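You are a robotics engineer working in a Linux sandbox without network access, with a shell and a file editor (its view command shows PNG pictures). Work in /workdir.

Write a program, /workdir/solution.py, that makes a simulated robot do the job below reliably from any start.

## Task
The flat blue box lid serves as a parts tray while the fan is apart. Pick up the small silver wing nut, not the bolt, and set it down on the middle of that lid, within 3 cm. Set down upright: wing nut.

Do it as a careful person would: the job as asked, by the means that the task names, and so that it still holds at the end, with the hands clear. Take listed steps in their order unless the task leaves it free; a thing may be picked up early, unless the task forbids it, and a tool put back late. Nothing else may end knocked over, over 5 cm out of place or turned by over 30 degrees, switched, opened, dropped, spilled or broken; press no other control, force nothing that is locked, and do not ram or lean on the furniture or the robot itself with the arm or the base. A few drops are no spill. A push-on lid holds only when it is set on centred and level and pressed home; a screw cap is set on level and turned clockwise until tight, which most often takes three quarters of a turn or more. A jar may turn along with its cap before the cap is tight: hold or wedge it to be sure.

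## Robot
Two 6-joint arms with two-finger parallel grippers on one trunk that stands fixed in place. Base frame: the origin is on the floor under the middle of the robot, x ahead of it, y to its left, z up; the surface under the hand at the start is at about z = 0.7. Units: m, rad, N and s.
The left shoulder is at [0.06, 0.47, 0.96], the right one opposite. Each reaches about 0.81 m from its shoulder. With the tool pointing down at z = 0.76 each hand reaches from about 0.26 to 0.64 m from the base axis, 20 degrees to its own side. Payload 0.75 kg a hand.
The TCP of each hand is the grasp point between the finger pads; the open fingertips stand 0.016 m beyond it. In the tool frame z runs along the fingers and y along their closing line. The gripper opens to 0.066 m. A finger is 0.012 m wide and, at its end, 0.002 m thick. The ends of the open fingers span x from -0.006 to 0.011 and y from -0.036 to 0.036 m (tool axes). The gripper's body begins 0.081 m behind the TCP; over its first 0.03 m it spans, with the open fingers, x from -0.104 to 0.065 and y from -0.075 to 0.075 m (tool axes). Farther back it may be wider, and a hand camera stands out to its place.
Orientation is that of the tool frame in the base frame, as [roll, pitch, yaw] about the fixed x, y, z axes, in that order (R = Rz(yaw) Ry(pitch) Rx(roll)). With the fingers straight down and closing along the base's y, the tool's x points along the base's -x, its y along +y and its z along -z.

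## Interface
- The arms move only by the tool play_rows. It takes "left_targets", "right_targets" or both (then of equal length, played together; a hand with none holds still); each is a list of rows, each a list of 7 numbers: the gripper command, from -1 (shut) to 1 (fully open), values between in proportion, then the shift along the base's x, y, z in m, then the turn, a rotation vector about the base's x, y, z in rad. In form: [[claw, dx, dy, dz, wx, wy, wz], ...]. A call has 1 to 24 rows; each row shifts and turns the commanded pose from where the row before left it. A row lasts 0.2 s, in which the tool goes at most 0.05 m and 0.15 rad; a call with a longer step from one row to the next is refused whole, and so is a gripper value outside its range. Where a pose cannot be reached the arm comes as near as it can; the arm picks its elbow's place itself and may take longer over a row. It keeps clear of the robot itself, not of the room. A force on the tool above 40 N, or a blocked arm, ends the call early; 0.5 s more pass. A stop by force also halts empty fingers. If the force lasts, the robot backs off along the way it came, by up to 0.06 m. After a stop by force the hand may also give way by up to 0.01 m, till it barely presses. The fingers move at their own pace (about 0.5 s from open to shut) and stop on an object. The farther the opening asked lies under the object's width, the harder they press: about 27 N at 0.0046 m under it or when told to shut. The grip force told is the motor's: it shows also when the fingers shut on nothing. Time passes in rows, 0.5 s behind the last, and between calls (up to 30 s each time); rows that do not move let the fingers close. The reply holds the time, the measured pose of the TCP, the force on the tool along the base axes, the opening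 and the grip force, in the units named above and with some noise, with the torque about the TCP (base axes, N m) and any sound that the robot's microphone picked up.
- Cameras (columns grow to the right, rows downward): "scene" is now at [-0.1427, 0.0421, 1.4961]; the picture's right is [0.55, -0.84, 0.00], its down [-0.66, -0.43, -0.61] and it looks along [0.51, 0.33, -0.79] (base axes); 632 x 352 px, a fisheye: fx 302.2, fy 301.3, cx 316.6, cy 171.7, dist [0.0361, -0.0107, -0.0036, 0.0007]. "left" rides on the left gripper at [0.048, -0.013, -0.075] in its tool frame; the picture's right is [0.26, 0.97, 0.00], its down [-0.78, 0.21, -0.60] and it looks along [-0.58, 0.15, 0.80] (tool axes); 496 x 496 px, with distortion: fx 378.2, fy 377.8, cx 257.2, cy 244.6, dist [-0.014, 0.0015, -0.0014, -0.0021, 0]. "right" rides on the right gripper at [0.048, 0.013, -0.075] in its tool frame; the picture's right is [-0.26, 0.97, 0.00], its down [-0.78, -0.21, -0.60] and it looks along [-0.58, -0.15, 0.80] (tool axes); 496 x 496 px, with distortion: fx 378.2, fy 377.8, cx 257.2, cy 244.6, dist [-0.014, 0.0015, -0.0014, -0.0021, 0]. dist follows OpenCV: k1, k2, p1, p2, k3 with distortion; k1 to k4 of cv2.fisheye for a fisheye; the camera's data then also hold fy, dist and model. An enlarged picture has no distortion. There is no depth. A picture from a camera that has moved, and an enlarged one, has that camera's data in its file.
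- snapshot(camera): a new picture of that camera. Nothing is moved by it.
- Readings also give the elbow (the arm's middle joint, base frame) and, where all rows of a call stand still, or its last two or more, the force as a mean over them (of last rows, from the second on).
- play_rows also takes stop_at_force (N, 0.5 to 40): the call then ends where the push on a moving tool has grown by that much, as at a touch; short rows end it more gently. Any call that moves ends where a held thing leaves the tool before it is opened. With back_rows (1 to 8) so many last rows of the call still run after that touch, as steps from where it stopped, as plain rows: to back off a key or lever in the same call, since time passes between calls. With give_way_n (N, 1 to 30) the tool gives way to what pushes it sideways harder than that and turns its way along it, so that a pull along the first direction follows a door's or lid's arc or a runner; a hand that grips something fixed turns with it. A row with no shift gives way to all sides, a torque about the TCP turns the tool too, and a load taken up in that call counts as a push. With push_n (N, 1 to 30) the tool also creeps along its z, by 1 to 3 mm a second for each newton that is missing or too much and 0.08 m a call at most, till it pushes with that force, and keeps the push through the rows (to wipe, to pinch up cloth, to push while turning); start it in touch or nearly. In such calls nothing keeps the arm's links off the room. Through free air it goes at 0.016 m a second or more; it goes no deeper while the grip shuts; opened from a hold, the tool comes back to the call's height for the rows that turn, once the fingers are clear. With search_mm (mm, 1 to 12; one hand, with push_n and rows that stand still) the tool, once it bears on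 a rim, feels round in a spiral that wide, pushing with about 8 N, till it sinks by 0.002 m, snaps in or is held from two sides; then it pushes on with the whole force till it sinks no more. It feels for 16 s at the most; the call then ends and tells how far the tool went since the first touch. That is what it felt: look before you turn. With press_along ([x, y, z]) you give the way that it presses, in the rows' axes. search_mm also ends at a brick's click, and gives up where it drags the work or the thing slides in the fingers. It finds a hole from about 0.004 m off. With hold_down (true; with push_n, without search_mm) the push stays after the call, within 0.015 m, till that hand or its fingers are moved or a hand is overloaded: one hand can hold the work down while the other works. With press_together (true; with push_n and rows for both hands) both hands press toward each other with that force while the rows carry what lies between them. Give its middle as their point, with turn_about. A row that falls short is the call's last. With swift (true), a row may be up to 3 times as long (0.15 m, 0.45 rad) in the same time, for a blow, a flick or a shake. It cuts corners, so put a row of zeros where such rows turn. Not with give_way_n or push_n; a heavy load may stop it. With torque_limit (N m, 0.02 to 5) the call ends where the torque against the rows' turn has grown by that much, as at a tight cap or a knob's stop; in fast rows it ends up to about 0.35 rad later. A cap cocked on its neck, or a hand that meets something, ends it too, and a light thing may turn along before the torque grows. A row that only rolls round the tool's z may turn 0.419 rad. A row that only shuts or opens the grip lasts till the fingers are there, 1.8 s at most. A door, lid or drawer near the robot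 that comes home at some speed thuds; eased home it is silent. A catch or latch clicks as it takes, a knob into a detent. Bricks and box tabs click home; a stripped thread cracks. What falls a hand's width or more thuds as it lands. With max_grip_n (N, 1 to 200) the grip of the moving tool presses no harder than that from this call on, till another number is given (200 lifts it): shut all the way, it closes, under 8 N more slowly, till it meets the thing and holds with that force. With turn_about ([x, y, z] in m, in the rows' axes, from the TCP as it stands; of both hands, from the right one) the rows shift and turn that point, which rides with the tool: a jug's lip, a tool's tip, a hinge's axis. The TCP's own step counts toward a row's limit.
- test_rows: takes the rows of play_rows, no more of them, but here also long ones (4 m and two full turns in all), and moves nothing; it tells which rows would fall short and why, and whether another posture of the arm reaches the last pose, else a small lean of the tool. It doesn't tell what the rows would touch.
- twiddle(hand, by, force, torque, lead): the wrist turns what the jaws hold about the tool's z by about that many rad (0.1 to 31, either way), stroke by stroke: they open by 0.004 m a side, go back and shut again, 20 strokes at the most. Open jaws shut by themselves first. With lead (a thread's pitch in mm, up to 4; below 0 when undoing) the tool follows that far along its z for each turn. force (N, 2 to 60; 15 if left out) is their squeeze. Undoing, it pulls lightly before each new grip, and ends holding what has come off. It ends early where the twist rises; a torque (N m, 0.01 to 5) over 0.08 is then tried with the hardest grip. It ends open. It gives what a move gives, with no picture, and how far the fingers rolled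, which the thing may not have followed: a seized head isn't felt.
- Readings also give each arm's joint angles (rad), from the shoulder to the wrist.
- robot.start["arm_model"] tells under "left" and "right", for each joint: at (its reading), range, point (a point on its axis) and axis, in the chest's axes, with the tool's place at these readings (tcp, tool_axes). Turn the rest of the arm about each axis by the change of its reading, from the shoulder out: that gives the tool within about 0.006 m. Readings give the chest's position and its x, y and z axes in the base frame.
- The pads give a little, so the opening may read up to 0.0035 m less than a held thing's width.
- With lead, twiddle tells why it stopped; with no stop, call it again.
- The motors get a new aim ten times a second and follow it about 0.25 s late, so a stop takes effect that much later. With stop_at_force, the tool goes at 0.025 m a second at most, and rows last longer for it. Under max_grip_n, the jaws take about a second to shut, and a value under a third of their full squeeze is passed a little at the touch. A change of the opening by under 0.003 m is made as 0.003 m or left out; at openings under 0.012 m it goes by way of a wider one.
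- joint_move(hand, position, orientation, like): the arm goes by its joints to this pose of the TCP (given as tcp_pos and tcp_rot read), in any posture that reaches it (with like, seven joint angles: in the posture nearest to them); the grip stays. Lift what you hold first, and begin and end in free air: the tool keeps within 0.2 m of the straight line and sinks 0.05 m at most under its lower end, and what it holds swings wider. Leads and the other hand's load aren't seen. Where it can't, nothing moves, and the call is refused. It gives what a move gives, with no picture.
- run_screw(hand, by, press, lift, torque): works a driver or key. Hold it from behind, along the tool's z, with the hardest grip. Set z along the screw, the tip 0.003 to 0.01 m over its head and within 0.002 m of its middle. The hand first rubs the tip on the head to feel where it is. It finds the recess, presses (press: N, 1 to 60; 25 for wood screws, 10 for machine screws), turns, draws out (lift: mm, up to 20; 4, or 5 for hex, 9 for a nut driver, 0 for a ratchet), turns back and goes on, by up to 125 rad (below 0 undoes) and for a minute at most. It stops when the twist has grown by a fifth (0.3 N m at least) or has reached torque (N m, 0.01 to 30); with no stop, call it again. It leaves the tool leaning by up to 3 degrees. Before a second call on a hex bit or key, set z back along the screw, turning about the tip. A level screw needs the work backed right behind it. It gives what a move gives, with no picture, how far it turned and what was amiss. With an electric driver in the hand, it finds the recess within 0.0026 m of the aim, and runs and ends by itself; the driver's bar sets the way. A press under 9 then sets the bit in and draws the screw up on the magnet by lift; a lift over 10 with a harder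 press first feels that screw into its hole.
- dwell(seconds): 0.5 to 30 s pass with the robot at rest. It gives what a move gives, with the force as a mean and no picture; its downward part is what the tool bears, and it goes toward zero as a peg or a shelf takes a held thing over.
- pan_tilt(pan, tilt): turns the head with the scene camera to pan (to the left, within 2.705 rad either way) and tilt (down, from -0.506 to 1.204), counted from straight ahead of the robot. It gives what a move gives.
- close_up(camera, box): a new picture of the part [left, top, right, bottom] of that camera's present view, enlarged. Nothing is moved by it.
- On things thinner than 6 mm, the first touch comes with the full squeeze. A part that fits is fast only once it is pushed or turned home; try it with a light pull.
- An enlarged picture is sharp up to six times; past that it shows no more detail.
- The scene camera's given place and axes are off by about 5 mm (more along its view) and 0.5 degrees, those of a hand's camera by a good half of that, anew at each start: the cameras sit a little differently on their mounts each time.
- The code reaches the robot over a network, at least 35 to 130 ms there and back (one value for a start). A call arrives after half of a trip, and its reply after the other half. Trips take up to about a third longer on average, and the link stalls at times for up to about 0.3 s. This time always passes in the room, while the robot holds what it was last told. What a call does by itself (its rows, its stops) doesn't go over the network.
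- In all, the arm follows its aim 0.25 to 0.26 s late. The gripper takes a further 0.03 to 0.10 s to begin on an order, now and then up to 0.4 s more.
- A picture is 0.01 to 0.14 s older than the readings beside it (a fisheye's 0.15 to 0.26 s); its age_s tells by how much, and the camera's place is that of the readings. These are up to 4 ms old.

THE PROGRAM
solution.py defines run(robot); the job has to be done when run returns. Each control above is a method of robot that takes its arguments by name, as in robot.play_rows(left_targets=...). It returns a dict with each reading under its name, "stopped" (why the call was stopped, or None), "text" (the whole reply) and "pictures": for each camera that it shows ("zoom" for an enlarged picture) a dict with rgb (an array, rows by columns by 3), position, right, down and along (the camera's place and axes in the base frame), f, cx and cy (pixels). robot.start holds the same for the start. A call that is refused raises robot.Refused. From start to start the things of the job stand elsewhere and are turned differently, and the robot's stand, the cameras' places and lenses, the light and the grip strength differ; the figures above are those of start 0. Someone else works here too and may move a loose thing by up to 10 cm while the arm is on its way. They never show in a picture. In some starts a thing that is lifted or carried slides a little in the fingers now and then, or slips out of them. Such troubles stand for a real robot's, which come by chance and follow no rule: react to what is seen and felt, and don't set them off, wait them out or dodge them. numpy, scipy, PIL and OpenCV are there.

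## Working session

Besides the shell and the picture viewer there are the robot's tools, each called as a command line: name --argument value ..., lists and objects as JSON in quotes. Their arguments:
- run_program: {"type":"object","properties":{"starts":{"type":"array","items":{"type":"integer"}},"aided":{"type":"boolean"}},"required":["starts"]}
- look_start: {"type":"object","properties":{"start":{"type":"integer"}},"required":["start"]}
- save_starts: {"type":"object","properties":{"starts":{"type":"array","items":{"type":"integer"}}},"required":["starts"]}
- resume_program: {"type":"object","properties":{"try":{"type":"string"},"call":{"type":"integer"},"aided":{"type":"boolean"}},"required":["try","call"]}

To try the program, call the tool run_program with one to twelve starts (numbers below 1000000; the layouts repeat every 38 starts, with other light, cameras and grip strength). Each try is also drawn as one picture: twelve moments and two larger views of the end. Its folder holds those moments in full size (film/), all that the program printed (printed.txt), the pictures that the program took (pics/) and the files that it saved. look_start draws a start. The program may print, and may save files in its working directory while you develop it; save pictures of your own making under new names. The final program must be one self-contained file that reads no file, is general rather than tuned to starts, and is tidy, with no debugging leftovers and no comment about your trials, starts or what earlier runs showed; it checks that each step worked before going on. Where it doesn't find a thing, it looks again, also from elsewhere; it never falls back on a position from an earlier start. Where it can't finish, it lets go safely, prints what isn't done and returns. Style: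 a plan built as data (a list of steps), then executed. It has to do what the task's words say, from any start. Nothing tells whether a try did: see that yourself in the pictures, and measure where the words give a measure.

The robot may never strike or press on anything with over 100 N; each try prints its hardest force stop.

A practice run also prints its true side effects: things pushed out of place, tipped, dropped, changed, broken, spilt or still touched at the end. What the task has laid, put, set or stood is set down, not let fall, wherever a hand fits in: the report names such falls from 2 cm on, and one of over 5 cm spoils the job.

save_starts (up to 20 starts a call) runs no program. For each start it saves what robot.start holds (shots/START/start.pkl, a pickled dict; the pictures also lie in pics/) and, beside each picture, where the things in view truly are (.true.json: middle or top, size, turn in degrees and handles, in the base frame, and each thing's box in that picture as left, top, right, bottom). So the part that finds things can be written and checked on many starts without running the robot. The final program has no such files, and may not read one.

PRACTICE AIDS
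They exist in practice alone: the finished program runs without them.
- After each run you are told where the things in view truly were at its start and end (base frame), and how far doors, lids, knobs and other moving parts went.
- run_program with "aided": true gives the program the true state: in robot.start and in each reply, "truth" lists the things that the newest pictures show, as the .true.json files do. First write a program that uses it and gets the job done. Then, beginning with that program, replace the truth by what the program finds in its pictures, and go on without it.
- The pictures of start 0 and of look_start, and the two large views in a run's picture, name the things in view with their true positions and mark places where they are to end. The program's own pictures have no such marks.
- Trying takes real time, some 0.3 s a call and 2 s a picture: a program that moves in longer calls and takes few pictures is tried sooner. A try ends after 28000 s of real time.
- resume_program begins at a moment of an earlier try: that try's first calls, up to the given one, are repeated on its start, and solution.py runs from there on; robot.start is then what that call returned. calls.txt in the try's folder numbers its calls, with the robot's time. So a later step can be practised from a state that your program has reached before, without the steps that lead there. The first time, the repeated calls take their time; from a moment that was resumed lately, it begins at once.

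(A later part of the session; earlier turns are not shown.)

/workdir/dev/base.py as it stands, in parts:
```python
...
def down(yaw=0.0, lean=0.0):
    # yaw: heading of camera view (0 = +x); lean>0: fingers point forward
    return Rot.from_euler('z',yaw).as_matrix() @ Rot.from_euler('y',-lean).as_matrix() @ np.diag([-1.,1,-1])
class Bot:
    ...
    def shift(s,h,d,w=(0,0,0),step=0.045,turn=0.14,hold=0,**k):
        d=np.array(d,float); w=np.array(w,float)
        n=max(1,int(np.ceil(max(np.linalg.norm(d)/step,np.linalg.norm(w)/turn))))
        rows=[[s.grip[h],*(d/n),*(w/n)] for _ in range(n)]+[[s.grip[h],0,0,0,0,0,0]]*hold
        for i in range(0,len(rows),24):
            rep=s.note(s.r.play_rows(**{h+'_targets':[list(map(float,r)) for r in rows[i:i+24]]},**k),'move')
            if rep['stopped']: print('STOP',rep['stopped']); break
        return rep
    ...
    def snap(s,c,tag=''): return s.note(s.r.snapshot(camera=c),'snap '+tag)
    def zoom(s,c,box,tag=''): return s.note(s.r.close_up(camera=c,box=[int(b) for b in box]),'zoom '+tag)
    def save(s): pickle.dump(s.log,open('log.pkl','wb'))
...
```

run_program --starts '[0]' --aided true

```text
start 0: the program ran to its end; ended at 44 s after 54 calls; force stops 0; side effects: none; picture: runs/005_start0/film.png
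truly, at the start (base frame, m): wing nut middle [0.384, -0.197, 0.71], turned 129.0 degrees; box lid middle [0.354, 0.034, 0.712], turned 9.0 degrees; bolt middle [0.45, -0.22, 0.709], turned -90.0 degrees; paint brush middle [0.56, -0.33, 0.708], turned 5.0 degrees; sponge middle [0.68, -0.165, 0.716]
truly, at the end (base frame, m): wing nut middle [0.384, -0.197, 0.71], turned 129.0 degrees; box lid middle [0.354, 0.034, 0.712], turned 9.0 degrees; bolt middle [0.45, -0.22, 0.709], turned -90.0 degrees; paint brush middle [0.56, -0.33, 0.708], turned 5.0 degrees; sponge middle [0.68, -0.165, 0.716]
e': 'paint brush', 'centre': [0.56, -0.33, 0.708], 'size': [0.22, 0.051, 0.017], 'yaw': 5.0, 'tilt': 0, 'foot_top_z': [0.7, 0.717], 'handles': [[0.496, -0.336, 0.708]]}, {'name': 'sponge', 'centre': [0.68, -0.165, 0.716], 'corners': [[0.725, -0.195, 0.729], [0.725, -0.135, 0.703], [0.635, -0.135, 0.703], [0.635, -0.195, 0.703]], 'top_z': 0.732}], 'pictures': {}}
{'stopped': None, 'text': 'every row is in reach', 'every row is in reach': '', 'truth': [{'name': 'wing nut', 'centre': [0.384, -0.197, 0.71], 'size': [0.038, 0.012, 0.019], 'yaw': 129.0, 'tilt': 0, 'foot_top_z': [0.7, 0.719]}, {'name': 'box lid', 'centre': [0.354, 0.034, 0.712], 'size': [0.4, 0.29, 0.024], 'yaw': 9.0, 'tilt': 0, 'foot_top_z': [0.7, 0.723]}, {'name': 'bolt', 'centre': [0.45, -0.22, 0.709], 'size': [0.058, 0.02, 0.017], 'yaw': -90.0, 'tilt': 0, 'foot_top_z': [0.7, 0.717]}, {'name': 'paint brush', 'centre': [0.56, -0.33, 0.708], 'size': [0.22, 0.051, 0.017], 'yaw': 5.0, 'tilt': 0, 'foot_top_z': [0.7, 0.717], 'handles': [[0.496, -0.336, 0.708]]}, {'name': 'sponge', 'centre': [0.68, -0.165, 0.716], 'corners': [[0.725, -0.195, 0.729], [0.725, -0.135, 0.703], [0.635, -0.135, 0.703], [0.635, -0.195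, 0.703]], 'top_z': 0.732}], 'pictures': {}}
{'stopped': None, 'text': "right hand would fall short: row 10, 11, 12 (row 10: the arm would meet the robot's body; short by 0.015 m and 0.0 rad; no clear posture reaches the last pose from here)", 'right hand would fall short': "row 10, 11, 12 (row 10: the arm would meet the robot's body; short by 0.015 m and 0.0 rad; no clear posture reaches the last pose from here)", 'truth': [{'name': 'wing nut', 'centre': [0.384, -0.197, 0.71], 'size': [0.038, 0.012, 0.019], 'yaw': 129.0, 'tilt': 0, 'foot_top_z': [0.7, 0.719]}, {'name': 'box lid', 'centre': [0.354, 0.034, 0.712], 'size': [0.4, 0.29, 0.024], 'yaw': 9.0, 'tilt': 0, 'foot_top_z': [0.7, 0.723]}, {'name': 'bolt', 'centre': [0.45, -0.22, 0.709], 'size': [0.058, 0.02, 0.017], 'yaw': -90.0, 'tilt': 0, 'foot_top_z': [0.7, 0.717]}, {'name': 'paint brush', 'centre': [0.56, -0.33, 0.708], 'size': [0.22, 0.051, 0.017], 'yaw': 5.0, 'tilt': 0, 'foot_top_z': [0.7, 0.717], 'handles': [[0.496, -0.336, 0.708]]}, {'name': 'sponge', 'centre': [0.68, -0.165, 0.716], 'corners': [[0.725, -0.195, 0.729], [0.725, -0.135, 0.703], [0.635, -0.135, 0.703], [0.635, -0.195, 0.703]], 'top_z': 0.732}], 'pictures': {}}
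dict_keys([])
goto right [ 0.38 -0.1   0.8 ] err [-1.7 -1.7 -0.8] [-0.4  3.6  0.2] F [-6.1, -6.0, -4.7] t 43.9
```

```bash
cd /workdir; d=$(ls -d runs/* | tail -1); cut -c1-1200 $d/printed.txt; ls $d/pics; python3 -c "
import cv2,glob,numpy as np
a=[cv2.imread(f) for f in sorted(glob.glob('$d/pics/*zoom.png'))]; print([x.shape for x in a]); cv2.imwrite('dev/v.png',np.hstack(a))"
```

```text
goto right [ 0.38 -0.1   0.8 ] err [-1.8 -6.1  1.6] [-0.4 -0.1 -0.2] F [-10.4, -13.6, 3.9] t 1.8
zero cmd [0. 0. 0.] act [ 0.5  1.2 -1. ] [-10.0, -12.9, 2.5] 2.6
zero cmd [0. 0. 0.] act [ 0.6  1.4 -0.9] [-9.8, -12.7, 3.4] 3.4
dwell cmd [0. 0. 0.] act [ 1.1  2.1 -0.9] [-8.9, -10.3, 3.4] 6.0
ax2 cmd [ 0.  0. -3.] act [ 0.6  2.  -3.3] [-10.2, -12.6, 3.4] 6.8
ax2 cmd [ 0.  0. -6.] act [ 1.5  3.  -5.2] [-4.5, -6.2, 4.3] 7.5
ax2 cmd [ 0.  0. -3.] act [ 1.6  3.1 -5.3] [-4.0, -4.5, 3.3] 8.4
ax2 cmd [0. 0. 0.] act [ 1.   2.6 -5.3] [-4.5, -5.0, -0.3] 9.2
ax2 cmd [0. 0. 3.] act [ 0.   1.6 -5.1] [-5.7, -7.5, -2.8] 10.0
ax2 cmd [0. 0. 6.] act [-0.7  0.9 -4.9] [-6.4, -8.6, -2.9] 10.8
ax2 cmd [0. 0. 9.] act [-1.4  0.1 -4.3] [-6.4, -7.4, -5.2] 11.5
ax2 cmd [ 0.  0. 12.] act [-1.6  0.  -3.4] [-3.7, -5.5, -6.1] 12.3
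ax2 cmd [ 0.  0. 15.] act [-2.1 -0.5 -3. ] [-2.6, -4.1, -8.1] 13.1
ax2 cmd [ 0.  0. 12.] act [-2.1 -0.2 -2.4] [0.6, 0.1, -3.8] 13.9
ax2 cmd [0. 0. 9.] act [-1.2  0.7 -2.4] [-2.6, -3.8, -2.5] 14.7
ax2 cmd [0. 0. 6.] act [-0.3  1.9 -2.1] [-1.5, -2.1, -0.5] 15.5
ax2 cmd [0. 0. 3.] act [ 0.7  3.1 -2. ] [1.3, 1.3, 0.3] 16.2
ax2 cmd [0. 0. 0.] act [ 1.9  4.7 -2. ] [2.8, 2.5, 2.1] 17.0
ax0 cmd [-3.  0.  0.] act [ 0.2  4.5 -3.3] [7.7, 6.9, 1.3] 17.8
ax0 cmd [-6.  0.  0.] act [-4.1  3.5 -6.6] [9.9, 8.1, -0.2] 18.6
ax0 cmd [-3.  0.  0.] act [-4.2  3.5 -6.6] [-4.8, -5.4, -0.9] 19.4
ax0 cmd [0. 0. 0.] act [-2.2  3.4 -5.4] [-10.3, -10.9, -0.4] 20.1
ax0 cmd [3. 0. 0.] act [ 1.6  4.5 -2.5] [-11.4, -13.3, 1.1] 20.9
ax0 cmd [6. 0. 0.] act [ 4.5  4.4 -0.9] [-13.1, -13.9, 1.5] 21.7
ax0 cmd [9. 0. 0.] act [ 7.6  4.3 -1.1] [-13.6, -14.5, 1.7] 22.5
ax0 cmd [12.  0.  0.] act [11.1  5.1 -1. ] [-13.8, -13.8, 1.6] 23.3
ax0 cmd [15.  0.  0.] act [14.   4.8 -1.7] [-14.1, -13.8, 2.0] 24.1
ax0 cmd [12.  0.  0.] act [14.1  4.7 -1.8] [-2.4, -3.4, 2.0] 24.8
ax0 cmd [9. 0. 0.] act [12.4  4.7 -3.1] [6.7, 6.5, 2.3] 25.6
ax0 cmd [6. 0. 0.] act [ 8.3  4.1 -5.9] [9.0, 9.2, 0.4] 26.4
ax0 cmd [3. 0. 0.] act [ 4.9  3.2 -8.5] [10.1, 9.3, -1.2] 27.2
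ax0 cmd [0. 0. 0.] act [  1.    3.1 -11. ] [10.6, 12.5, -2.6] 27.9
ax1 cmd [ 0. -3.  0.] act [ -1.4   0.6 -14.1] [12.8, 15.6, -4.6] 28.7
ax1 cmd [ 0. -6.  0.] act [ -2.3  -2.1 -15.2] [12.2, 15.8, -6.5] 29.5
ax1 cmd [ 0. -3.  0.] act [ -2.4  -2.2 -15.1] [-0.7, -1.8, -6.1] 30.3
ax1 cmd [0. 0. 0.] act [ -1.3  -0.8 -13.3] [-3.8, -6.5, -5.3] 31.1
ax1 cmd [0. 3. 0.] act [-0.4  3.7 -9.5] [-7.4, -8.8, -2.4] 31.9
ax1 cmd [0. 6. 0.] act [-0.1  6.9 -7.3] [-8.6, -11.3, -2.0] 32.6
ax1 cmd [0. 9. 0.] act [ 0.3 10.8 -4.3] [-10.4, -13.6, 0.9] 33.4
ax1 cmd [ 0. 12.  0.] act [ 1.6 14.5 -0.5] [-11.7, -15.4, 2.1] 34.2
ax1 cmd [ 0. 15.  0.] act [ 2.3 17.7 -0.9] [-11.8, -15.3, 2.1] 35.0
ax1 cmd [ 0. 12.  0.] act [ 2.2 17.9 -1. ] [1.8, 2.0, 3.0] 35.7
ax1 cmd [0. 9. 0.] act [ 0.6 15.3 -4.2] [6.1, 8.7, 0.2] 36.5
ax1 cmd [0. 6. 0.] act [ 0.  12.  -6.5] [8.3, 10.6, -0.7] 37.3
ax1 cmd [0. 3. 0.] act [ -0.9   8.1 -10.1] [9.8, 12.9, -2.1] 38.1
ax1 cmd [0. 0. 0.] act [ -1.6   3.6 -13.7] [11.3, 14.8, -3.9] 38.9
{'stopped': None, 'text': 'right hand would fall short: row 1, 2 (row 1: the arm would meet the other arm; short by 0.223 m and 0.0 rad; no clear posture reaches the last pose from here)', 'right hand would fall short': 'row 1, 2 (row 1: the arm would meet the other arm; short by 0.223 m and 0.0 rad; no clear posture reaches the last pose from here)', 'truth': [{'name': 'wing nut', 'centre': [0.384, -0.197, 0.71], 'size': [0.038, 0.012, 0.019], 'yaw': 129.0, 'tilt': 0, 'foot_top_z': [0.7, 0.719]}, {'name': 'box lid', 'centre': [0.354, 0.034, 0.712], 'size': [0.4, 0.29, 0.024], 'yaw': 9.0, 'tilt': 0, 'foot_top_z': [0.7, 0.723]}, {'name': 'bolt', 'centre': [0.45, -0.22, 0.709], 'size': [0.058, 0.02, 0.017], 'yaw': -90.0, 'tilt': 0, 'foot_top_z': [0.7, 0.717]}, {'name': 'paint brush', 'centre': [0.56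, -0.33, 0.708], 'size': [0.22, 0.051, 0.017], 'yaw': 5.0, 'tilt': 0, 'foot_top_z': [0.7, 0.717], 'handles': [[0.496, -0.336, 0.708]]}, {'name': 'sponge', 'centre': [0.68, -0.165, 0.716], 'corners': [[0.725, -0.195, 0.729], [0.725, -0.135, 0.703], [0.635, -0.135, 0.703], [0.635, -0.195, 0.703]], 'top_z': 0.732}], 'pictures': {}}
{'stopped': None, 'text': 'every row is in reach', 'every row is in reach': '', 'truth': [{'name': 'wing nut', 'centre': [0.384, -0.197, 0.71], 'size': [0.038, 0.012, 0.019], 'yaw': 129.0, 'tilt': 0, 'foot_top_z': [0.7, 0.719]}, {'name': 'box lid', 'centre': [0.354, 0.034, 0.712], 'size': [0.4, 0.29, 0.024], 'yaw': 9.0, 'tilt': 0, 'foot_top_z': [0.7, 0.723]}, {'name': 'bolt', 'centre': [0.45, -0.22, 0.709], 'size': [0.058, 0.02, 0.017], 'yaw': -90.0, 'tilt': 0, 'foot_top_z': [0.7, 0.717]}, {'name': 'paint brush', 'centre': [0.56, -0.33, 0.708], 'size': [0.22, 0.051, 0.017], 'yaw': 5.0, 'tilt': 0, 'foot_top_z': [0.7, 0.717], 'handles': [[0.496, -0.336, 0.708]]}, {'name': 'sponge', 'centre': [0.68, -0.165, 0.716], 'corners': [[0.725, -0.195, 0.729], [0.725, -0.135, 0.703], [0.635, -0.135, 0.703], [0.635, -0.195, 0.703]], 'top_z': 0.732}], 'pictures': {}}
{'stopped': None, 'text': "right hand would fall short: row 10, 11, 12 (row 10: the arm would meet the robot's body; short by 0.015 m and 0.0 rad; no clear posture reaches the last pose from here)", 'right hand would fall short': "row 10, 11, 12 (row 10: the arm would meet the robot's body; short by 0.015 m and 0.0 rad; no clear posture reaches the last pose from here)", 'truth': [{'name': 'wing nut', 'centre': [0.384, -0.197, 0.71], 'size': [0.038, 0.012, 0.019], 'yaw': 129.0, 'tilt': 0, 'foot_top_z': [0.7, 0.719]}, {'name': 'box lid', 'centre': [0.354, 0.034, 0.712], 'size': [0.4, 0.29, 0.024], 'yaw':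 9.0, 'tilt': 0, 'foot_top_z': [0.7, 0.723]}, {'name': 'bolt', 'centre': [0.45, -0.22, 0.709], 'size': [0.058, 0.02, 0.017], 'yaw': -90.0, 'tilt': 0, 'foot_top_z': [0.7, 0.717]}, {'name': 'paint brush', 'centre': [0.56, -0.33, 0.708], 'size': [0.22, 0.051, 0.017], 'yaw': 5.0, 'tilt': 0, 'foot_top_z': [0.7, 0.717], 'handles': [[0.496, -0.336, 0.708]]}, {'name': 'sponge', 'centre': [0.68, -0.165, 0.716], 'corners': [[0.725, -0.195, 0.729], [0.725, -0.135, 0.703], [0.635, -0.135, 0.703], [0.635, -0.195, 0.703]], 'top_z': 0.732}], 'pictures': {}}
dict_keys([])
goto right [ 0.38 -0.1   0.8 ] err [-1.7 -1.7 -0.8] [-0.4  3.6  0.2] F [-6.1, -6.0, -4.7] t 43.9
000_left.json
000_left.png
000_right.json
000_right.png
000_scene.json
000_scene.png
058_scene.json
058_scene.png
059_zoom.json
059_zoom.png
061_zoom.json
061_zoom.png
[(632, 632, 3), (632, 632, 3)]
```

View /workdir/dev/v.png

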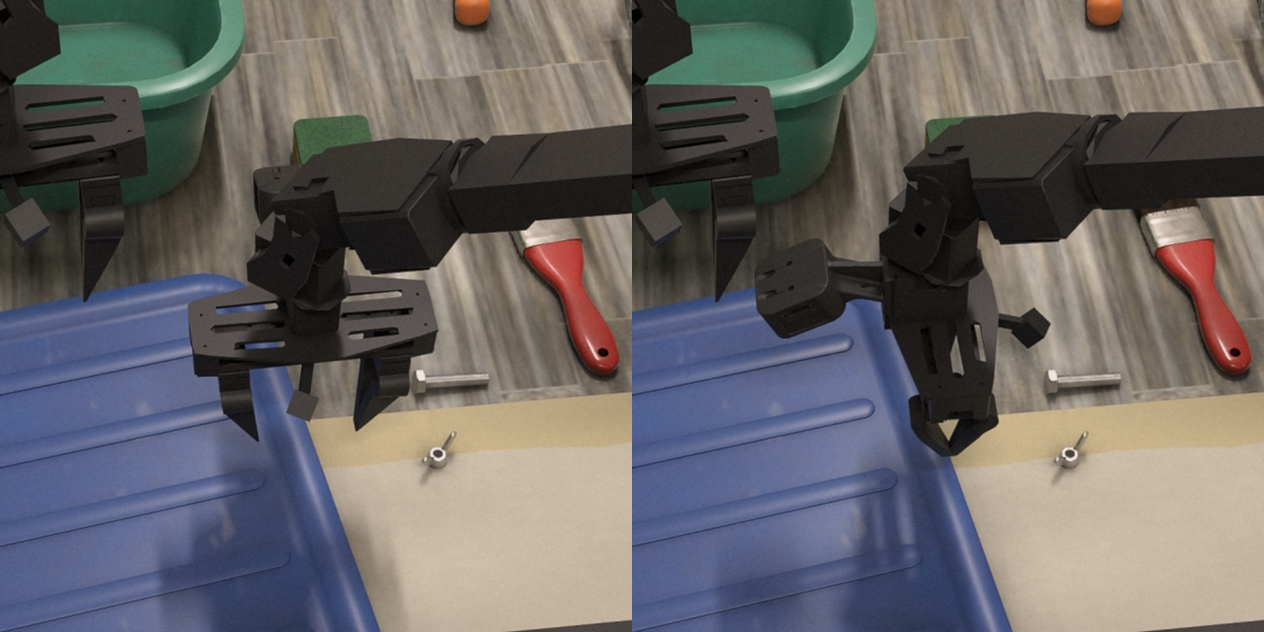

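```bash
cd /workdir; cat > dev/kin.py <<'E'
import numpy as np
from scipy.spatial.transform import Rotation as Rot
J=[0,1,3,4,5,6]
class Kin:
    def __init__(s,start,h):
        m=start['arm_model'][h]; c=np.array(start['chest position'])
        s.at=np.array(m['at'])[J]; s.pt=np.array(m['point'])[J]+c; s.ax=np.array(m['axis'])[J]; s.ax/=np.linalg.norm(s.ax,axis=1)[:,None]
        s.p=np.array(m['tcp'])+c; s.R=Rot.from_matrix(np.array(m['tool_axes']).T).as_matrix(); s.rng=np.array(m['range'])[J]
    def fk(s,q):
        R=np.eye(3); t=np.zeros(3); ax=[]; pt=[]
        for a,p,d in zip(s.ax,s.pt,q-s.at):
            ax.append(R@a); pt.append(R@p+t)
            Ri=Rot.from_rotvec(a*d).as_matrix(); t=t+R@(p-Ri@p); R=R@Ri
        p=R@s.p+t; ax=np.array(ax)
        return p,R@s.R,np.vstack([np.cross(ax,p-np.array(pt)).T,ax.T])
    def ik(s,p,R,q):
        q=np.array(q,float)
        for _ in range(50):
            p1,R1,Jm=s.fk(q); e=np.r_[p-p1,Rot.from_matrix(R@R1.T).as_rotvec()]
            if np.abs(e).max()<1e-6: break
            d=np.linalg.solve(Jm.T@Jm+1e-6*np.eye(6),Jm.T@e); q+=d*min(1,0.3/np.abs(d).max())
        return q
E
cat > dev/a1.py <<'E'
import sys; sys.path.insert(0,'dev')
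from kin import *; import pickle
np.set_printoptions(precision=1,suppress=True,linewidth=200)
L=pickle.load(open('runs/005_start0/log.pkl','rb')); st=L[0][1]; k=Kin(st,'right')
R0=Rot.from_euler('xyz',st['right_tcp_rot']).as_matrix()
cm=[np.zeros(3)]*4
for ax in (2,0,1):
    for d in [-3,-3,3,3,3,3,3,3,3,-3,-3,-3,-3,-3]:
        v=np.zeros(3); v[ax]=d/1000; cm.append(cm[-1]+v)
for c,(t,r) in list(zip(cm,L[1:]))[::2]:
    q=np.array(r['right_joint angles'])[J]; p,R,Jm=k.fk(q)
    qm=k.ik(np.array(r['right_tcp_pos']),Rot.from_euler('xyz',r['right_tcp_rot']).as_matrix(),q)
    qc=k.ik(np.array([0.38,-0.1,0.8])+c,np.diag([-1.,1,-1]),q)
    print(c*1000,'fkerr',(p-r['right_tcp_pos'])*1000,'u',(qc-qm)*1000,'tau',np.round(Jm.T@np.r_[r['right_ft_force'],r['right_ft_torque']]*10))
E
python3 dev/a1.py
```

```text
[0. 0. 0.] fkerr [-0.1 -0.  -0. ] u [  2.8  17.1 -26.5   7.6   4.9  -4.9] tau [-6. 12. 56. -1. 38.  0.]
[0. 0. 0.] fkerr [0.7 0.2 0.2] u [  1.2  12.1 -20.3   9.4   5.1  -7.4] tau [-4. 12. 52. -1. 35. -0.]
[ 0.  0. -3.] fkerr [0.2 0.4 0.7] u [  1.3  11.5 -17.    6.9   1.8  -6. ] tau [-3. 13. 54. -0. 36. -0.]
[ 0.  0. -3.] fkerr [0.3 0.7 0.3] u [  0.6   6.7 -15.7   9.1  10.8  -7.9] tau [ 0. -7. 12.  1. 11. -0.]
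[0. 0. 3.] fkerr [0.1 0.  0.1] u [  0.8  -4.4 -17.2   7.1  11.5  -6.6] tau [-3. 25. 37. -1. 15. -0.]
[0. 0. 9.] fkerr [0.4 0.2 0.1] u [  0.4 -14.2 -18.8   7.7  11.5  -7.2] tau [-0. 37. 44.  1. 16.  0.]
[ 0.  0. 15.] fkerr [ 0.5  0.1 -0.2] u [ -0.5 -25.1 -16.5   9.3  10.8  -8.7] tau [-4. 43. 34. -1.  6.  0.]
[0. 0. 9.] fkerr [-0.2  0.7  0.4] u [ -0.  -14.1 -11.6   7.4   1.4  -7.3] tau [-3. 23. 26. -0. 13.  0.]
[0. 0. 3.] fkerr [-0.4  0.2 -0. ] u [-1.  -3.  -7.6  9.6  1.1 -9.7] tau [-1. -1. -4.  0.  0. -0.]
[-3.  0.  0.] fkerr [ 0.2 -0.2 -0. ] u [ 1.6 -4.   1.   7.7 -0.  -6.1] tau [ -6. -19. -37.  -2. -17.  -0.]
[-3.  0.  0.] fkerr [0.3 0.1 0.3] u [ -4.6  -3.4 -13.2   9.6   7.  -13.3] tau [ 0. 14. 26.  1. 12.  0.]
[3. 0. 0.] fkerr [0.4 0.3 0.5] u [ -5.8   7.5 -17.9   8.8   9.4 -14.1] tau [-1. 20. 57.  1. 32.  1.]
[9. 0. 0.] fkerr [-0.   0.2  0.2] u [ -5.5  12.3 -21.7   8.9  11.3 -13.8] tau [ 2. 20. 63.  2. 36.  1.]
[15.  0.  0.] fkerr [0.6 0.1 0.2] u [ -5.5   9.6 -18.8   8.9  11.2 -13.6] tau [ 5. 18. 60.  3. 35.  1.]
[9. 0. 0.] fkerr [0.2 0.2 0.3] u [ 1.3 -3.3  0.4  8.7  2.  -4.8] tau [ -3. -23. -35.  -1. -15.  -0.]
[3. 0. 0.] fkerr [ 0.5  0.3 -0.2] u [  0.8 -13.6  -0.9   9.4   2.2  -7.8] tau [ -7. -14. -44.  -2. -25.  -0.]
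[ 0. -3.  0.] fkerr [ 0.9 -0.2  0.6] u [ -4.5 -25.4  -0.7   8.4   2.4 -12.6] tau [  2.  -9. -59.   2. -37.   1.]
[ 0. -3.  0.] fkerr [ 0.6 -0.3  0.1] u [ -2.8 -22.  -11.5   9.7   5.5 -12.5] tau [-3. 30. 19. -1.  1.  0.]
[0. 3. 0.] fkerr [0.9 0.1 0.2] u [  0.7  -8.1 -15.7   8.9   7.1  -7.6] tau [-1. 27. 44. -0. 19. -0.]
[0. 9. 0.] fkerr [0.4 0.  0.3] u [  0.7   5.9 -22.    7.7  12.9  -4.9] tau [-4. 20. 55. -1. 30. -0.]
[ 0. 15.  0.] fkerr [ 0.6 -0.4  0.4] u [  2.1   9.2 -15.1   8.9   7.5  -4. ] tau [-4. 17. 59. -1. 35. -0.]
[0. 9. 0.] fkerr [ 0.5 -0.2  0.6] u [ -4.7  -4.7  -1.1   7.6   2.6 -12.2] tau [  4. -14. -34.   2. -17.   1.]
[0. 3. 0.] fkerr [0.6 0.1 0.4] u [ -6.  -16.3  -2.    9.1   4.5 -14.4] tau [  4. -14. -50.   2. -29.   0.]
```

```bash
cd /workdir; cat > dev/arm.py <<'E'
W=np.array([3.5,17,10,25,5,5])*1e-3
class Arm:
    def __init__(s,b,h):
        s.b=b; s.h=h; s.k=Kin(b.r.start,h); s.reset()
    def pose(s): return s.b.pose(s.h)
    def q(s):
        return s.k.ik(*s.pose(),np.array(s.b.last[s.h+'_joint angles'])[J])
    def reset(s):
        s.aim=s.q(); s.mid=np.zeros(6)
    def send(s,aim,step=0.04,turn=0.14,**kw):
        p0,R0,_=s.k.fk(s.aim); p1,R1,_=s.k.fk(aim); q0=s.q()
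        rep=s.b.shift(s.h,p1-p0,Rot.from_matrix(R1@R0.T).as_rotvec(),step=step,turn=turn,**kw)
        if rep['stopped'] or 'out of reach' in rep['text']:
            print('  !!',rep['stopped'],[l for l in rep['text'].split('\n') if 'reach' in l]); s.reset(); return rep
        s.aim=aim; q=s.q(); u=aim-q; mv=q-q0
        s.mid=np.where(np.abs(mv)>0.004,u-np.sign(mv)*W,np.clip(s.mid,u-W,u+W))
        return rep
    def move(s,p,R,**kw):
        q=s.q(); p0,R0=s.pose(); qt=q; dv=Rot.from_matrix(R@R0.T).as_rotvec()
        for t in np.linspace(0.1,1,10):
            qt=s.k.ik(p0+t*(p-p0),Rot.from_rotvec(t*dv).as_matrix()@R0,qt)
        e=qt-q
        return s.send(np.where(np.abs(e)>0.002,qt+s.mid+np.sign(e)*W,s.aim),**kw)
    def trim(s,p,tol=0.001,n=6):
        errs=[]
        for i in range(n+1):
            d=p-s.pose()[0]; errs.append(round(np.linalg.norm(d)*1000,1))
            if np.linalg.norm(d)<tol or i==n: break
            q=s.q(); Jm=s.k.fk(q)[2]; e=np.zeros(6); e[:3]=np.linalg.solve(Jm[:3,:3],d)
            s.send(np.where(np.abs(e)>0.0008,q+e+s.mid+np.sign(e)*W,s.aim))
        return errs
    def go(s,p,R,tol=0.001,**kw):
        p=np.array(p,float); s.move(p,R,**kw); e=s.trim(p,tol)
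        print('go',s.h,np.round(p,3),e,np.round(np.degrees(Rot.from_matrix(s.pose()[1]@R.T).as_rotvec()),1),'t',s.b.last['time_s'])
    def grip(s,g,**kw):
        s.b.grip[s.h]=g; rep=s.b.shift(s.h,[0,0,0],**kw); print('grip',g,rep[s.h+'_gripper_width'],rep[s.h+'_grasp_force'],np.round(s.pose()[0],4))
E
cat > dev/e3.py <<'E'
def run(robot):
    b=Bot(robot); a=Arm(b,'right'); l=Arm(b,'left'); h='right'
    def nt(tag):
        rep=b.snap(h,tag); t=b.truth['wing nut']; print(tag,t['centre'],t['yaw'],t['tilt'],t['foot_top_z'],'tcp',a.pose()[0],b.last[h+'_gripper_width'])
    def touch(depth,force=6):
        for i in range(int(depth/0.002)):
            p,R=a.pose(); q=a.q(); Jm=a.k.fk(q)[2]
            a.send(a.aim+np.linalg.solve(Jm,[0,0,-0.002,0,0,0]))
            print('   z',round(a.pose()[0][2],4),b.last[h+'_ft_force'])
    l.go([0.35,0.35,0.95],down(0),tol=0.01)
    nut=np.array([0.384,-0.197,0.71]); yaw=np.radians(129-180); R=down(yaw)
    a.go([*nut[:2],0.78],R); a.go([*nut[:2],0.745],R); a.grip(0.2); nt('hover'); a.go([*nut[:2],0.727],R); nt('low')
    touch(0.022); nt('touch')
    a.grip(-1); nt('gripped'); b.zoom(h,[170,110,350,290])
    a.go([*nut[:2],0.77],R,tol=0.003); nt('lifted'); b.zoom(h,[170,110,350,290])
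    c=np.array([0.354,0.034]); ax=np.array([np.cos(np.radians(9)),np.sin(np.radians(9))]); R=down(np.radians(9+90-180))
    for off in (-0.028,0,-0.006,-0.012,-0.018):
        xy=c+off*ax
        a.go([*xy,0.77],R,tol=0.003); a.go([*xy,0.742],R)
        if off==-0.028: touch(0.026)
        else:
            rep=b.shift(h,[0,0,-0.04],step=0.004,stop_at_force=6); print(rep[h+'_ft_force'],a.pose()[0]); a.reset()
        nt(f'down {off}'); a.grip(-0.2); nt('open'); a.grip(-1); 
        a.go([*xy,0.77],R,tol=0.003)
    b.save()
E
cat dev/base.py dev/kin.py dev/arm.py dev/e3.py > solution.py
python3 - <<'E'
E
```

```text
(no output)
```

run_program --starts '[0]' --aided true

```text
start 0: the program ran to its end; ended at 110 s after 138 calls; force stops 1, the hardest at 65 N; side effects: wing nut was dragged, not carried; picture: runs/006_start0/film.png
truly, at the start (base frame, m): wing nut middle [0.384, -0.197, 0.71], turned 129.0 degrees; box lid middle [0.354, 0.034, 0.712], turned 9.0 degrees; bolt middle [0.45, -0.22, 0.709], turned -90.0 degrees; paint brush middle [0.56, -0.33, 0.708], turned 5.0 degrees; sponge middle [0.68, -0.165, 0.716]
truly, at the end (base frame, m): box lid middle [0.353, 0.035, 0.712], turned 9.0 degrees; bolt middle [0.45, -0.22, 0.709], turned -90.0 degrees; sponge middle [0.68, -0.165, 0.716]; paint brush middle [0.56, -0.33, 0.708], turned 5.0 degrees
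.348 0.033 0.77 ] [np.float64(8.0), np.float64(2.0)] [-1.  -2.5  1.6] t 67.8
go right [0.348 0.033 0.742] [np.float64(12.9), np.float64(6.9), np.float64(1.4), np.float64(4.6), np.float64(2.0), np.float64(4.0), np.float64(0.5)] [ 1.7  2.  -1.9] t 73.8
STOP stopped in row 4 (right hand): the force on the tool changed by as much as was asked; the commanded pose now lies on the row's line, as far along as the tool got
[-6.5, -11.1, 1.6] [0.3503 0.0358 0.7434]
down -0.006 [0.301, -0.163, 0.71] 126.0 0 [0.7, 0.719] tcp [0.3503 0.0358 0.7434] 0.0
grip -0.2 0.026 0.1 [0.3505 0.0355 0.7435]
open [0.301, -0.163, 0.71] 126.0 0 [0.7, 0.719] tcp [0.3505 0.0355 0.7435] 0.026
grip -1 0.0 21.1 [0.3503 0.0361 0.7433]
go right [0.348 0.033 0.77 ] [np.float64(6.2), np.float64(4.5), np.float64(1.1)] [-0.5 -1.1  0.8] t 80.8
go right [0.342 0.032 0.77 ] [np.float64(8.5), np.float64(4.7), np.float64(3.7), np.float64(5.3), np.float64(3.8), np.float64(6.3), np.float64(6.8)] [ 0.2  2.8 -2. ] t 86.4
go right [0.342 0.032 0.742] [np.float64(9.7), np.float64(6.2), np.float64(6.2), np.float64(0.9)] [-1.2 -2.2  2.4] t 89.7
STOP stopped in row 4 (right hand): the force on the tool changed by as much as was asked; the commanded pose now lies on the row's line, as far along as the tool got
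[-2.3, -4.5, -0.1] [0.3436 0.0353 0.7436]
down -0.012 [0.301, -0.163, 0.71] 126.0 0 [0.7, 0.719] tcp [0.3436 0.0353 0.7436] 0.0
grip -0.2 0.026 0.1 [0.3434 0.0356 0.7435]
open [0.301, -0.163, 0.71] 126.0 0 [0.7, 0.719] tcp [0.3434 0.0356 0.7435] 0.026
grip -1 0.0 21.9 [0.3438 0.0354 0.7435]
go right [0.342 0.032 0.77 ] [np.float64(9.4), np.float64(4.0), np.float64(5.6), np.float64(1.8)] [ 0.2  1.5 -1.4] t 96.8
go right [0.336 0.031 0.77 ] [np.float64(8.8), np.float64(1.3)] [-1.  -2.1  1.7] t 98.5
go right [0.336 0.031 0.742] [np.float64(15.7), np.float64(1.5), np.float64(2.1), np.float64(2.5), np.float64(3.6), np.float64(3.5), np.float64(3.9)] [ 0.6  2.6 -2.5] t 104.0
STOP stopped in row 6 (right hand): the force on the tool changed by as much as was asked; the commanded pose now lies on the row's line, as far along as the tool got
[3.1, 4.8, -2.1] [0.3374 0.0317 0.7383]
down -0.018 [0.301, -0.163, 0.71] 126.0 0 [0.7, 0.719] tcp [0.3374 0.0317 0.7383] 0.0
grip -0.2 0.026 0.0 [0.3367 0.0313 0.7383]
open [0.301, -0.163, 0.71] 126.0 0 [0.7, 0.719] tcp [0.3367 0.0313 0.7383] 0.026
grip -1 0.0 21.4 [0.3364 0.0315 0.7384]
go right [0.336 0.031 0.77 ] [np.float64(7.2), np.float64(1.1)] [-1.  -0.8  1.1] t 110.2
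```

```bash
cd /workdir; d=$(ls -d runs/* | tail -1); cut -c1-200 $d/printed.txt | head -56; ls $d/pics | grep png | tr '\n' ' '
```

```text
go left [0.35 0.35 0.95] [np.float64(6.0)] [-0.6  0.1 -0.2] t 2.2
go right [ 0.384 -0.197  0.78 ] [np.float64(13.6), np.float64(8.4), np.float64(2.5), np.float64(1.9), np.float64(2.1), np.float64(1.3), np.float64(2.4)] [ 0.1 -0.3 -1.6] t 9.0
go right [ 0.384 -0.197  0.745] [np.float64(3.1), np.float64(2.2), np.float64(1.7), np.float64(0.5)] [ 0.   0.1 -0.3] t 12.3
grip 0.2 0.04 0.1 [ 0.3834 -0.1969  0.745 ]
hover [0.301, -0.163, 0.71] 126.0 0 [0.7, 0.719] tcp [ 0.3834 -0.1969  0.745 ] 0.04
go right [ 0.384 -0.197  0.727] [np.float64(6.0), np.float64(1.2), np.float64(2.9), np.float64(2.3), np.float64(2.4), np.float64(1.6), np.float64(2.2)] [-1.4 -1.1  2.9] t 18.9
low [0.301, -0.163, 0.71] 126.0 0 [0.7, 0.719] tcp [ 0.3825 -0.1984  0.7261] 0.04
   z 0.7242 [3.6, 2.1, 4.4]
   z 0.7225 [1.8, 2.5, 5.2]
   z 0.7207 [1.7, 1.0, 5.6]
   z 0.7182 [0.2, -1.0, 6.1]
   z 0.7175 [-4.4, -5.0, 10.9]
   z 0.7175 [-6.6, -6.4, 14.2]
   z 0.7175 [-8.8, -7.4, 18.3]
   z 0.7175 [-11.1, -10.9, 24.0]
   z 0.7176 [-9.5, -8.9, 27.7]
   z 0.7176 [-12.1, -10.2, 28.9]
   z 0.7176 [-9.0, -8.3, 33.1]
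touch [0.301, -0.163, 0.71] 126.0 0 [0.7, 0.719] tcp [ 0.3811 -0.198   0.7176] 0.0422
STOP stopped in row 1 (right hand): the force on the tool passed its limit at 65 N (the readings are from after the stop); the commanded pose is now the measured one
grip -1 0.04 0.1 [ 0.378  -0.2     0.7178]
gripped [0.301, -0.163, 0.71] 126.0 0 [0.7, 0.719] tcp [ 0.378  -0.2     0.7178] 0.04
go right [ 0.384 -0.197  0.77 ] [np.float64(8.0), np.float64(3.3), np.float64(0.8)] [ 0.6  1.9 -2.8] t 31.1
lifted [0.301, -0.163, 0.71] 126.0 0 [0.7, 0.719] tcp [ 0.3848 -0.1969  0.7698] 0.0
go right [0.326 0.03  0.77 ] [np.float64(14.2), np.float64(7.4), np.float64(6.9), np.float64(2.7)] [-1.5 -1.6  2.5] t 35.6
go right [0.326 0.03  0.742] [np.float64(9.4), np.float64(2.2), np.float64(4.7), np.float64(3.9), np.float64(3.1), np.float64(2.1), np.float64(5.3)] [ 2.   1.5 -2.4] t 41.5
   z 0.7461 [-12.5, -21.8, 4.2]
   z 0.7447 [-8.5, -16.1, 5.2]
   z 0.7428 [-8.5, -15.2, 4.2]
   z 0.7412 [-4.2, -9.1, 5.8]
   z 0.74 [-4.5, -8.7, 4.5]
   z 0.7383 [-4.8, -7.6, 4.4]
   z 0.7365 [-3.4, -6.4, 6.9]
   z 0.7364 [-3.1, -4.5, 7.8]
   z 0.7365 [-4.7, -7.3, 7.1]
   z 0.7367 [-8.9, -14.5, 11.5]
   z 0.7366 [-12.0, -21.4, 12.5]
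   z 0.7363 [-5.9, -8.8, 17.5]
   z 0.7362 [-10.6, -20.1, 20.3]
down -0.028 [0.301, -0.163, 0.71] 126.0 0 [0.7, 0.719] tcp [0.3308 0.0367 0.7362] 0.0
grip -0.2 0.026 0.1 [0.3317 0.0366 0.7367]
open [0.301, -0.163, 0.71] 126.0 0 [0.7, 0.719] tcp [0.3317 0.0366 0.7367] 0.026
grip -1 0.0 21.2 [0.3307 0.0365 0.7367]
go right [0.326 0.03  0.77 ] [np.float64(22.7), np.float64(2.3)] [-1.3 -2.   2.6] t 56.0
go right [0.354 0.034 0.77 ] [np.float64(11.6), np.float64(2.1)] [ 0.9  2.4 -1.5] t 57.6
go right [0.354 0.034 0.742] [np.float64(8.2), np.float64(3.1), np.float64(3.1), np.float64(0.8)] [-0.9 -2.4  1.9] t 60.7
STOP stopped in row 4 (right hand): the force on the tool changed by as much as was asked; the commanded pose now lies on the row's line, as far along as the tool got
[-2.9, -5.0, 0.2] [0.3561 0.0381 0.7438]
down 0 [0.301, -0.163, 0.71] 126.0 0 [0.7, 0.719] tcp [0.3561 0.0381 0.7438] 0.0
grip -0.2 0.026 0.0 [0.356  0.0384 0.7437]
open [0.301, -0.163, 0.71] 126.0 0 [0.7, 0.719] tcp [0.356  0.0384 0.7437] 0.026
grip -1 0.0 21.3 [0.3564 0.0383 0.7438]
go right [0.354 0.034 0.77 ] [np.float64(10.0), np.float64(1.2)] [ 0.3  1.4 -1.3] t 66.3
go right [0.348 0.033 0.77 ] [np.float64(8.0), np.float64(2.0)] [-1.  -2.5  1.6] t 67.8
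go right [0.348 0.033 0.742] [np.float64(12.9), np.float64(6.9), np.float64(1.4), np.float64(4.6), np.float64(2.0), np.float64(4.0), np.float64(0.5)] [ 1.7  2.  -1.9] t 73.8
STOP stopped in row 4 (right hand): the force on the tool changed by as much as was asked; the commanded pose now lies on the row's line, as far along as the tool got
000_left.png 000_right.png 000_scene.png 016_right.png 025_right.png 039_right.png 041_right.png 042_zoom.png 046_right.png 047_zoom.png 076_right.png 078_right.png 091_right.png 093_right.png 109_right.png 111_right.png 131_right.png 133_right.png 152_right.png 154_right.png 
```

```bash
cd /workdir; cat > dev/e4.py <<'E'
def run(robot):
    b=Bot(robot); a=Arm(b,'right'); l=Arm(b,'left'); h='right'
    l.move(np.array([0.35,0.40,0.95]),down(0))
    out=[]
    for p,R in [([0.36,-0.15,0.79],down(0.3)),([0.38,0.10,0.79],down(1.05,0.45))]:
        a.move(np.array(p),R); a.reset(); base=a.aim.copy(); q0=a.q()
        amp=np.array([12,30,25,50,25,25])*1e-3
        for j in range(6):
            seq=[]
            for f in [1,0.5,0,-0.5,-1,-0.5,0,0.5,1,0]:
                aim=base.copy(); aim[j]+=f*amp[j]; a.send(aim); seq.append((f*amp[j],*(a.q()-q0)))
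            out.append(np.array(seq))
    pickle.dump(out,open('out.pkl','wb'))
    print('done')
E
cat dev/base.py dev/kin.py dev/arm.py dev/e4.py > solution.py
cat > dev/a2.py <<'E'
import pickle,glob,numpy as np
np.set_printoptions(precision=0,suppress=True,linewidth=200)
for d in sorted(glob.glob('runs/*/out.pkl'))[-3:]:
    o=pickle.load(open(d,'rb')); print(d)
    for i,s in enumerate(o):
        j=i%6; print(j,'u',(s[:,0]-s[:,1+j])*1000,'q',s[:,1+j]*1000,'others',np.ptp(s[:,1:],axis=0)*1000)
E
```

```text
(no output)
```

run_program --starts '[0,5,12]'

```text
start 0: the program ran to its end; ended at 102 s after 123 calls; force stops 0; side effects: none; picture: runs/007_start0/film.png
truly, at the start (base frame, m): wing nut middle [0.384, -0.197, 0.71], turned 129.0 degrees; box lid middle [0.354, 0.034, 0.712], turned 9.0 degrees; bolt middle [0.45, -0.22, 0.709], turned -90.0 degrees; paint brush middle [0.56, -0.33, 0.708], turned 5.0 degrees; sponge middle [0.68, -0.165, 0.716]
truly, at the end (base frame, m): box lid middle [0.354, 0.034, 0.712], turned 9.0 degrees; bolt middle [0.45, -0.22, 0.709], turned -90.0 degrees; sponge middle [0.68, -0.165, 0.716]; washing up bowl middle [0.79, 0.09, 0.775], turned -90.0 degrees
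done

start 5: the program ran to its end; ended at 107 s after 123 calls; force stops 0; side effects: none; picture: runs/007_start5/film.png
truly, at the start (base frame, m): wing nut middle [0.297, -0.158, 0.71], turned 131.0 degrees; box lid middle [0.39, 0.157, 0.712], turned 169.0 degrees; bolt middle [0.5, -0.22, 0.709], turned -90.0 degrees; paint brush middle [0.61, -0.33, 0.708], turned 5.0 degrees; sponge middle [0.73, -0.165, 0.716]
truly, at the end (base frame, m): wing nut middle [0.297, -0.158, 0.71], turned 131.0 degrees; box lid middle [0.39, 0.157, 0.712], turned 169.0 degrees; sponge middle [0.73, -0.165, 0.716]
done

start 12: the program ran to its end; ended at 97 s after 123 calls; force stops 0; side effects: none; picture: runs/007_start12/film.png
truly, at the start (base frame, m): wing nut middle [0.356, -0.107, 0.71], turned 17.0 degrees; box lid middle [0.368, 0.141, 0.712], turned -14.0 degrees; bolt middle [0.45, -0.17, 0.709], turned -90.0 degrees; paint brush middle [0.56, -0.28, 0.708], turned 5.0 degrees; washing up bowl middle [0.79, 0.14, 0.775], turned -90.0 degrees; sponge middle [0.68, -0.115, 0.716]
truly, at the end (base frame, m): box lid middle [0.368, 0.141, 0.712], turned -14.0 degrees; bolt middle [0.45, -0.17, 0.709], turned -90.0 degrees; sponge middle [0.68, -0.115, 0.716]; washing up bowl middle [0.79, 0.14, 0.775], turned -90.0 degrees; paint brush middle [0.56, -0.28, 0.708], turned 5.0 degrees
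done
```

```bash
cd /workdir; python3 dev/a2.py
```

```text
runs/007_start0/out.pkl
0 u [  2.  -5.  -9.  -5. -10.  -3.   1.   0.   1.  -6.] q [10. 11.  9. -1. -2. -3. -1.  6. 11.  6.] others [14.  3.  4.  5.  5. 10.]
1 u [ -6. -22. -38. -44. -46. -29. -14. -10.  -5. -37.] q [36. 37. 38. 29. 16. 14. 14. 25. 35. 37.] others [ 1. 24.  4.  6.  5.  6.]
2 u [20.  8.  8. 10. 10. 22. 26. 21. 24.  5.] q [  5.   4.  -8. -23. -35. -35. -26.  -9.   1.  -5.] others [ 1.  3. 41.  6.  5.  8.]
3 u [  2.  -4.  -7.  -7. -10.   4.   5.   1.   3.  -3.] q [ 48.  29.   7. -18. -40. -29.  -5.  24.  47.   3.] others [ 1.  2.  6. 88.  4.  6.]
4 u [ -0. -10.  -6.  -2. -10.   2.   1.  12.  -1.  -7.] q [ 25.  23.   6. -11. -15. -15.  -1.   1.  26.   7.] others [ 1.  1.  2.  6. 40.  6.]
5 u [14.  6.  5.  9.  9. 19. 16. 18. 13.  1.] q [ 11.   7.  -5. -21. -34. -31. -16.  -6.  12.  -1.] others [ 1.  1.  2.  5.  8. 46.]
0 u [-1. -8. -7. -7. -8. -2. -1. -2. -2. -9.] q [13. 14.  7.  1. -4. -4.  1.  8. 14.  9.] others [18.  6. 14.  7. 11.  8.]
1 u [ -6. -22. -36. -51. -56. -40. -26. -10.  -4. -35.] q [36. 37. 36. 36. 26. 25. 26. 25. 34. 35.] others [ 1. 12. 13. 11. 11. 10.]
2 u [30. 16.  9. 16. 19. 30. 24. 35. 32. 11.] q [ -5.  -3.  -9. -28. -44. -43. -24. -23.  -7. -11.] others [ 1.  3. 41.  5. 10.  4.]
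3 u [ 7.  8. -2. -1. -6.  7.  3. 11. 11. -3.] q [ 43.  17.   2. -24. -44. -32.  -3.  14.  39.   3.] others [ 1.  3.  4. 87.  8. 11.]
4 u [ -5. -17.  -9.  -8. -14.   1.  -4.   2.   5.  -6.] q [ 30.  30.   9.  -4. -11. -13.   4.  10.  20.   6.] others [ 1.  3.  5.  6. 43.  3.]
5 u [12.  8. -1.  5. -7. 11.  7.  9. 15. -9.] q [ 13.   5.   1. -17. -18. -23.  -7.   4.  10.   9.] others [ 1.  2.  7. 12. 11. 36.]
runs/007_start12/out.pkl
0 u [ 5. -1. -2.  1.  0.  6.  8.  8.  8.  2.] q [  7.   7.   2.  -7. -12. -12.  -8.  -2.   4.  -2.] others [19.  3.  6.  6. 10.  8.]
1 u [  3. -14. -29. -41. -42. -26. -12.  -2.  -2. -33.] q [27. 29. 29. 26. 12. 11. 12. 17. 32. 33.] others [ 1. 22.  1.  5.  7. 10.]
2 u [ -2. -15. -15. -16. -19.  -6.  -0.   4.  -2. -16.] q [27. 27. 15.  3. -6. -6.  0.  9. 27. 16.] others [ 2.  3. 33.  6.  6.  5.]
3 u [ 6.  0. -4. -6. -3. -1.  0.  1. 10. -2.] q [ 44.  25.   4. -19. -47. -24.  -0.  24.  40.   2.] others [ 2.  3.  4. 90.  7.  4.]
4 u [15.  6.  1.  5.  8.  9. 13. 17. 21. -1.] q [ 10.   7.  -1. -18. -33. -21. -13.  -4.   4.   1.] others [ 1.  2.  2.  6. 43.  5.]
5 u [15. -1.  5.  6.  3. 11.  9. 10.  9.  3.] q [ 10.  13.  -5. -19. -28. -24.  -9.   2.  16.  -3.] others [ 1.  2.  2.  3.  3. 44.]
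0 u [ 1. -4. -4. -4. -5.  2.  2.  1.  2. -5.] q [11. 10.  4. -2. -7. -8. -2.  5. 10.  5.] others [19.  5.  6. 10. 12.  9.]
1 u [  5. -14. -28. -43. -49. -33. -17.  -3.  10. -21.] q [25. 29. 28. 28. 19. 18. 17. 18. 20. 21.] others [ 2. 12.  5.  9.  9. 10.]
2 u [  1.  -7.  -5. -11.  -5.   5.   2.   2.   4. -11.] q [ 24.  19.   5.  -2. -20. -18.  -2.  11.  21.  11.] others [ 1.  2. 44.  9.  8.  6.]
3 u [  0.  -7. -13. -13. -11.  -0.  -0.  -3.  -3. -14.] q [ 50.  32.  13. -12. -39. -25.   0.  28.  53.  14.] others [ 1.  2.  8. 93.  8.  6.]
4 u [12. -2. 11.  6. 10. 11. 15. 14. 15.  3.] q [ 13.  15. -11. -19. -35. -23. -15.  -1.  10.  -3.] others [ 1.  3.  9. 10. 49. 14.]
5 u [14.  3.  6. -7.  4. 14.  5. 10. 17.  2.] q [ 11.   9.  -6.  -6. -29. -27.  -5.   2.   8.  -2.] others [ 1.  2.  8. 10. 18. 39.]
runs/007_start5/out.pkl
0 u [-1. -7. -5. -4. -8. -3. -0. -0.  1. -5.] q [13. 13.  5. -2. -4. -3.  0.  6. 11.  5.] others [17.  1. 16.  7.  9. 13.]
1 u [  9. -10. -24. -35. -33. -18.  -3.  10.  12. -19.] q [21. 25. 24. 20.  3.  3.  3.  5. 18. 19.] others [ 1. 22.  8.  4. 11.  5.]
2 u [-21. -31. -29. -22. -22. -13. -12. -15. -15. -27.] q [46. 44. 29. 10. -3.  1. 12. 28. 40. 27.] others [ 2.  2. 49.  5.  7.  9.]
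3 u [16.  4. -3. -3.  1.  7.  9.  9.  8. -4.] q [ 34.  21.   3. -22. -51. -32.  -9.  16.  42.   4.] others [ 1.  3.  4. 93.  5.  8.]
4 u [17.  6.  8.  4.  5. 20. 14. 18. 19.  1.] q [  8.   7.  -8. -16. -30. -32. -14.  -6.   6.  -1.] others [ 1.  2.  3.  6. 41.  4.]
5 u [ 3. -0.  3. -4. -2.  6.  9.  9.  2. -2.] q [ 22.  13.  -3.  -9. -23. -19.  -9.   3.  23.   2.] others [ 1.  2.  2.  2.  7. 46.]
0 u [ 3. -2. -4. -5. -3.  3.  2.  2.  2. -2.] q [ 9.  8.  4. -1. -9. -9. -2.  4. 10.  2.] others [20.  3. 16.  8. 12. 11.]
1 u [ 10.  -6. -21. -35. -39. -25. -10.   5.   5. -25.] q [20. 21. 21. 20.  9. 10. 10. 10. 25. 25.] others [ 1. 16. 11. 10. 10.  9.]
2 u [13. 21. 11.  7.  6. 17.  8.  5.  0.  1.] q [ 12.  -8. -11. -19. -31. -30.  -8.   8.  25.  -1.] others [ 1.  2. 55.  6. 15.  9.]
3 u [ -4. -14.  -8. -15.  -7.  -6.  -6.   1.  -1. -21.] q [ 54.  39.   8. -10. -43. -19.   6.  24.  51.  21.] others [ 2.  2. 16. 96. 20. 12.]
4 u [12.  3.  6. -7. -6.  8.  9.  1. 13. -8.] q [ 13.   9.  -6.  -6. -19. -21.  -9.  12.  12.   8.] others [ 0.  2.  4.  6. 34.  9.]
5 u [14.  8.  2.  9.  3. 15. 13. 14. 14.  4.] q [ 11.   4.  -2. -21. -28. -28. -13.  -2.  11.  -4.] others [ 1.  3. 15.  6. 15. 39.]
```

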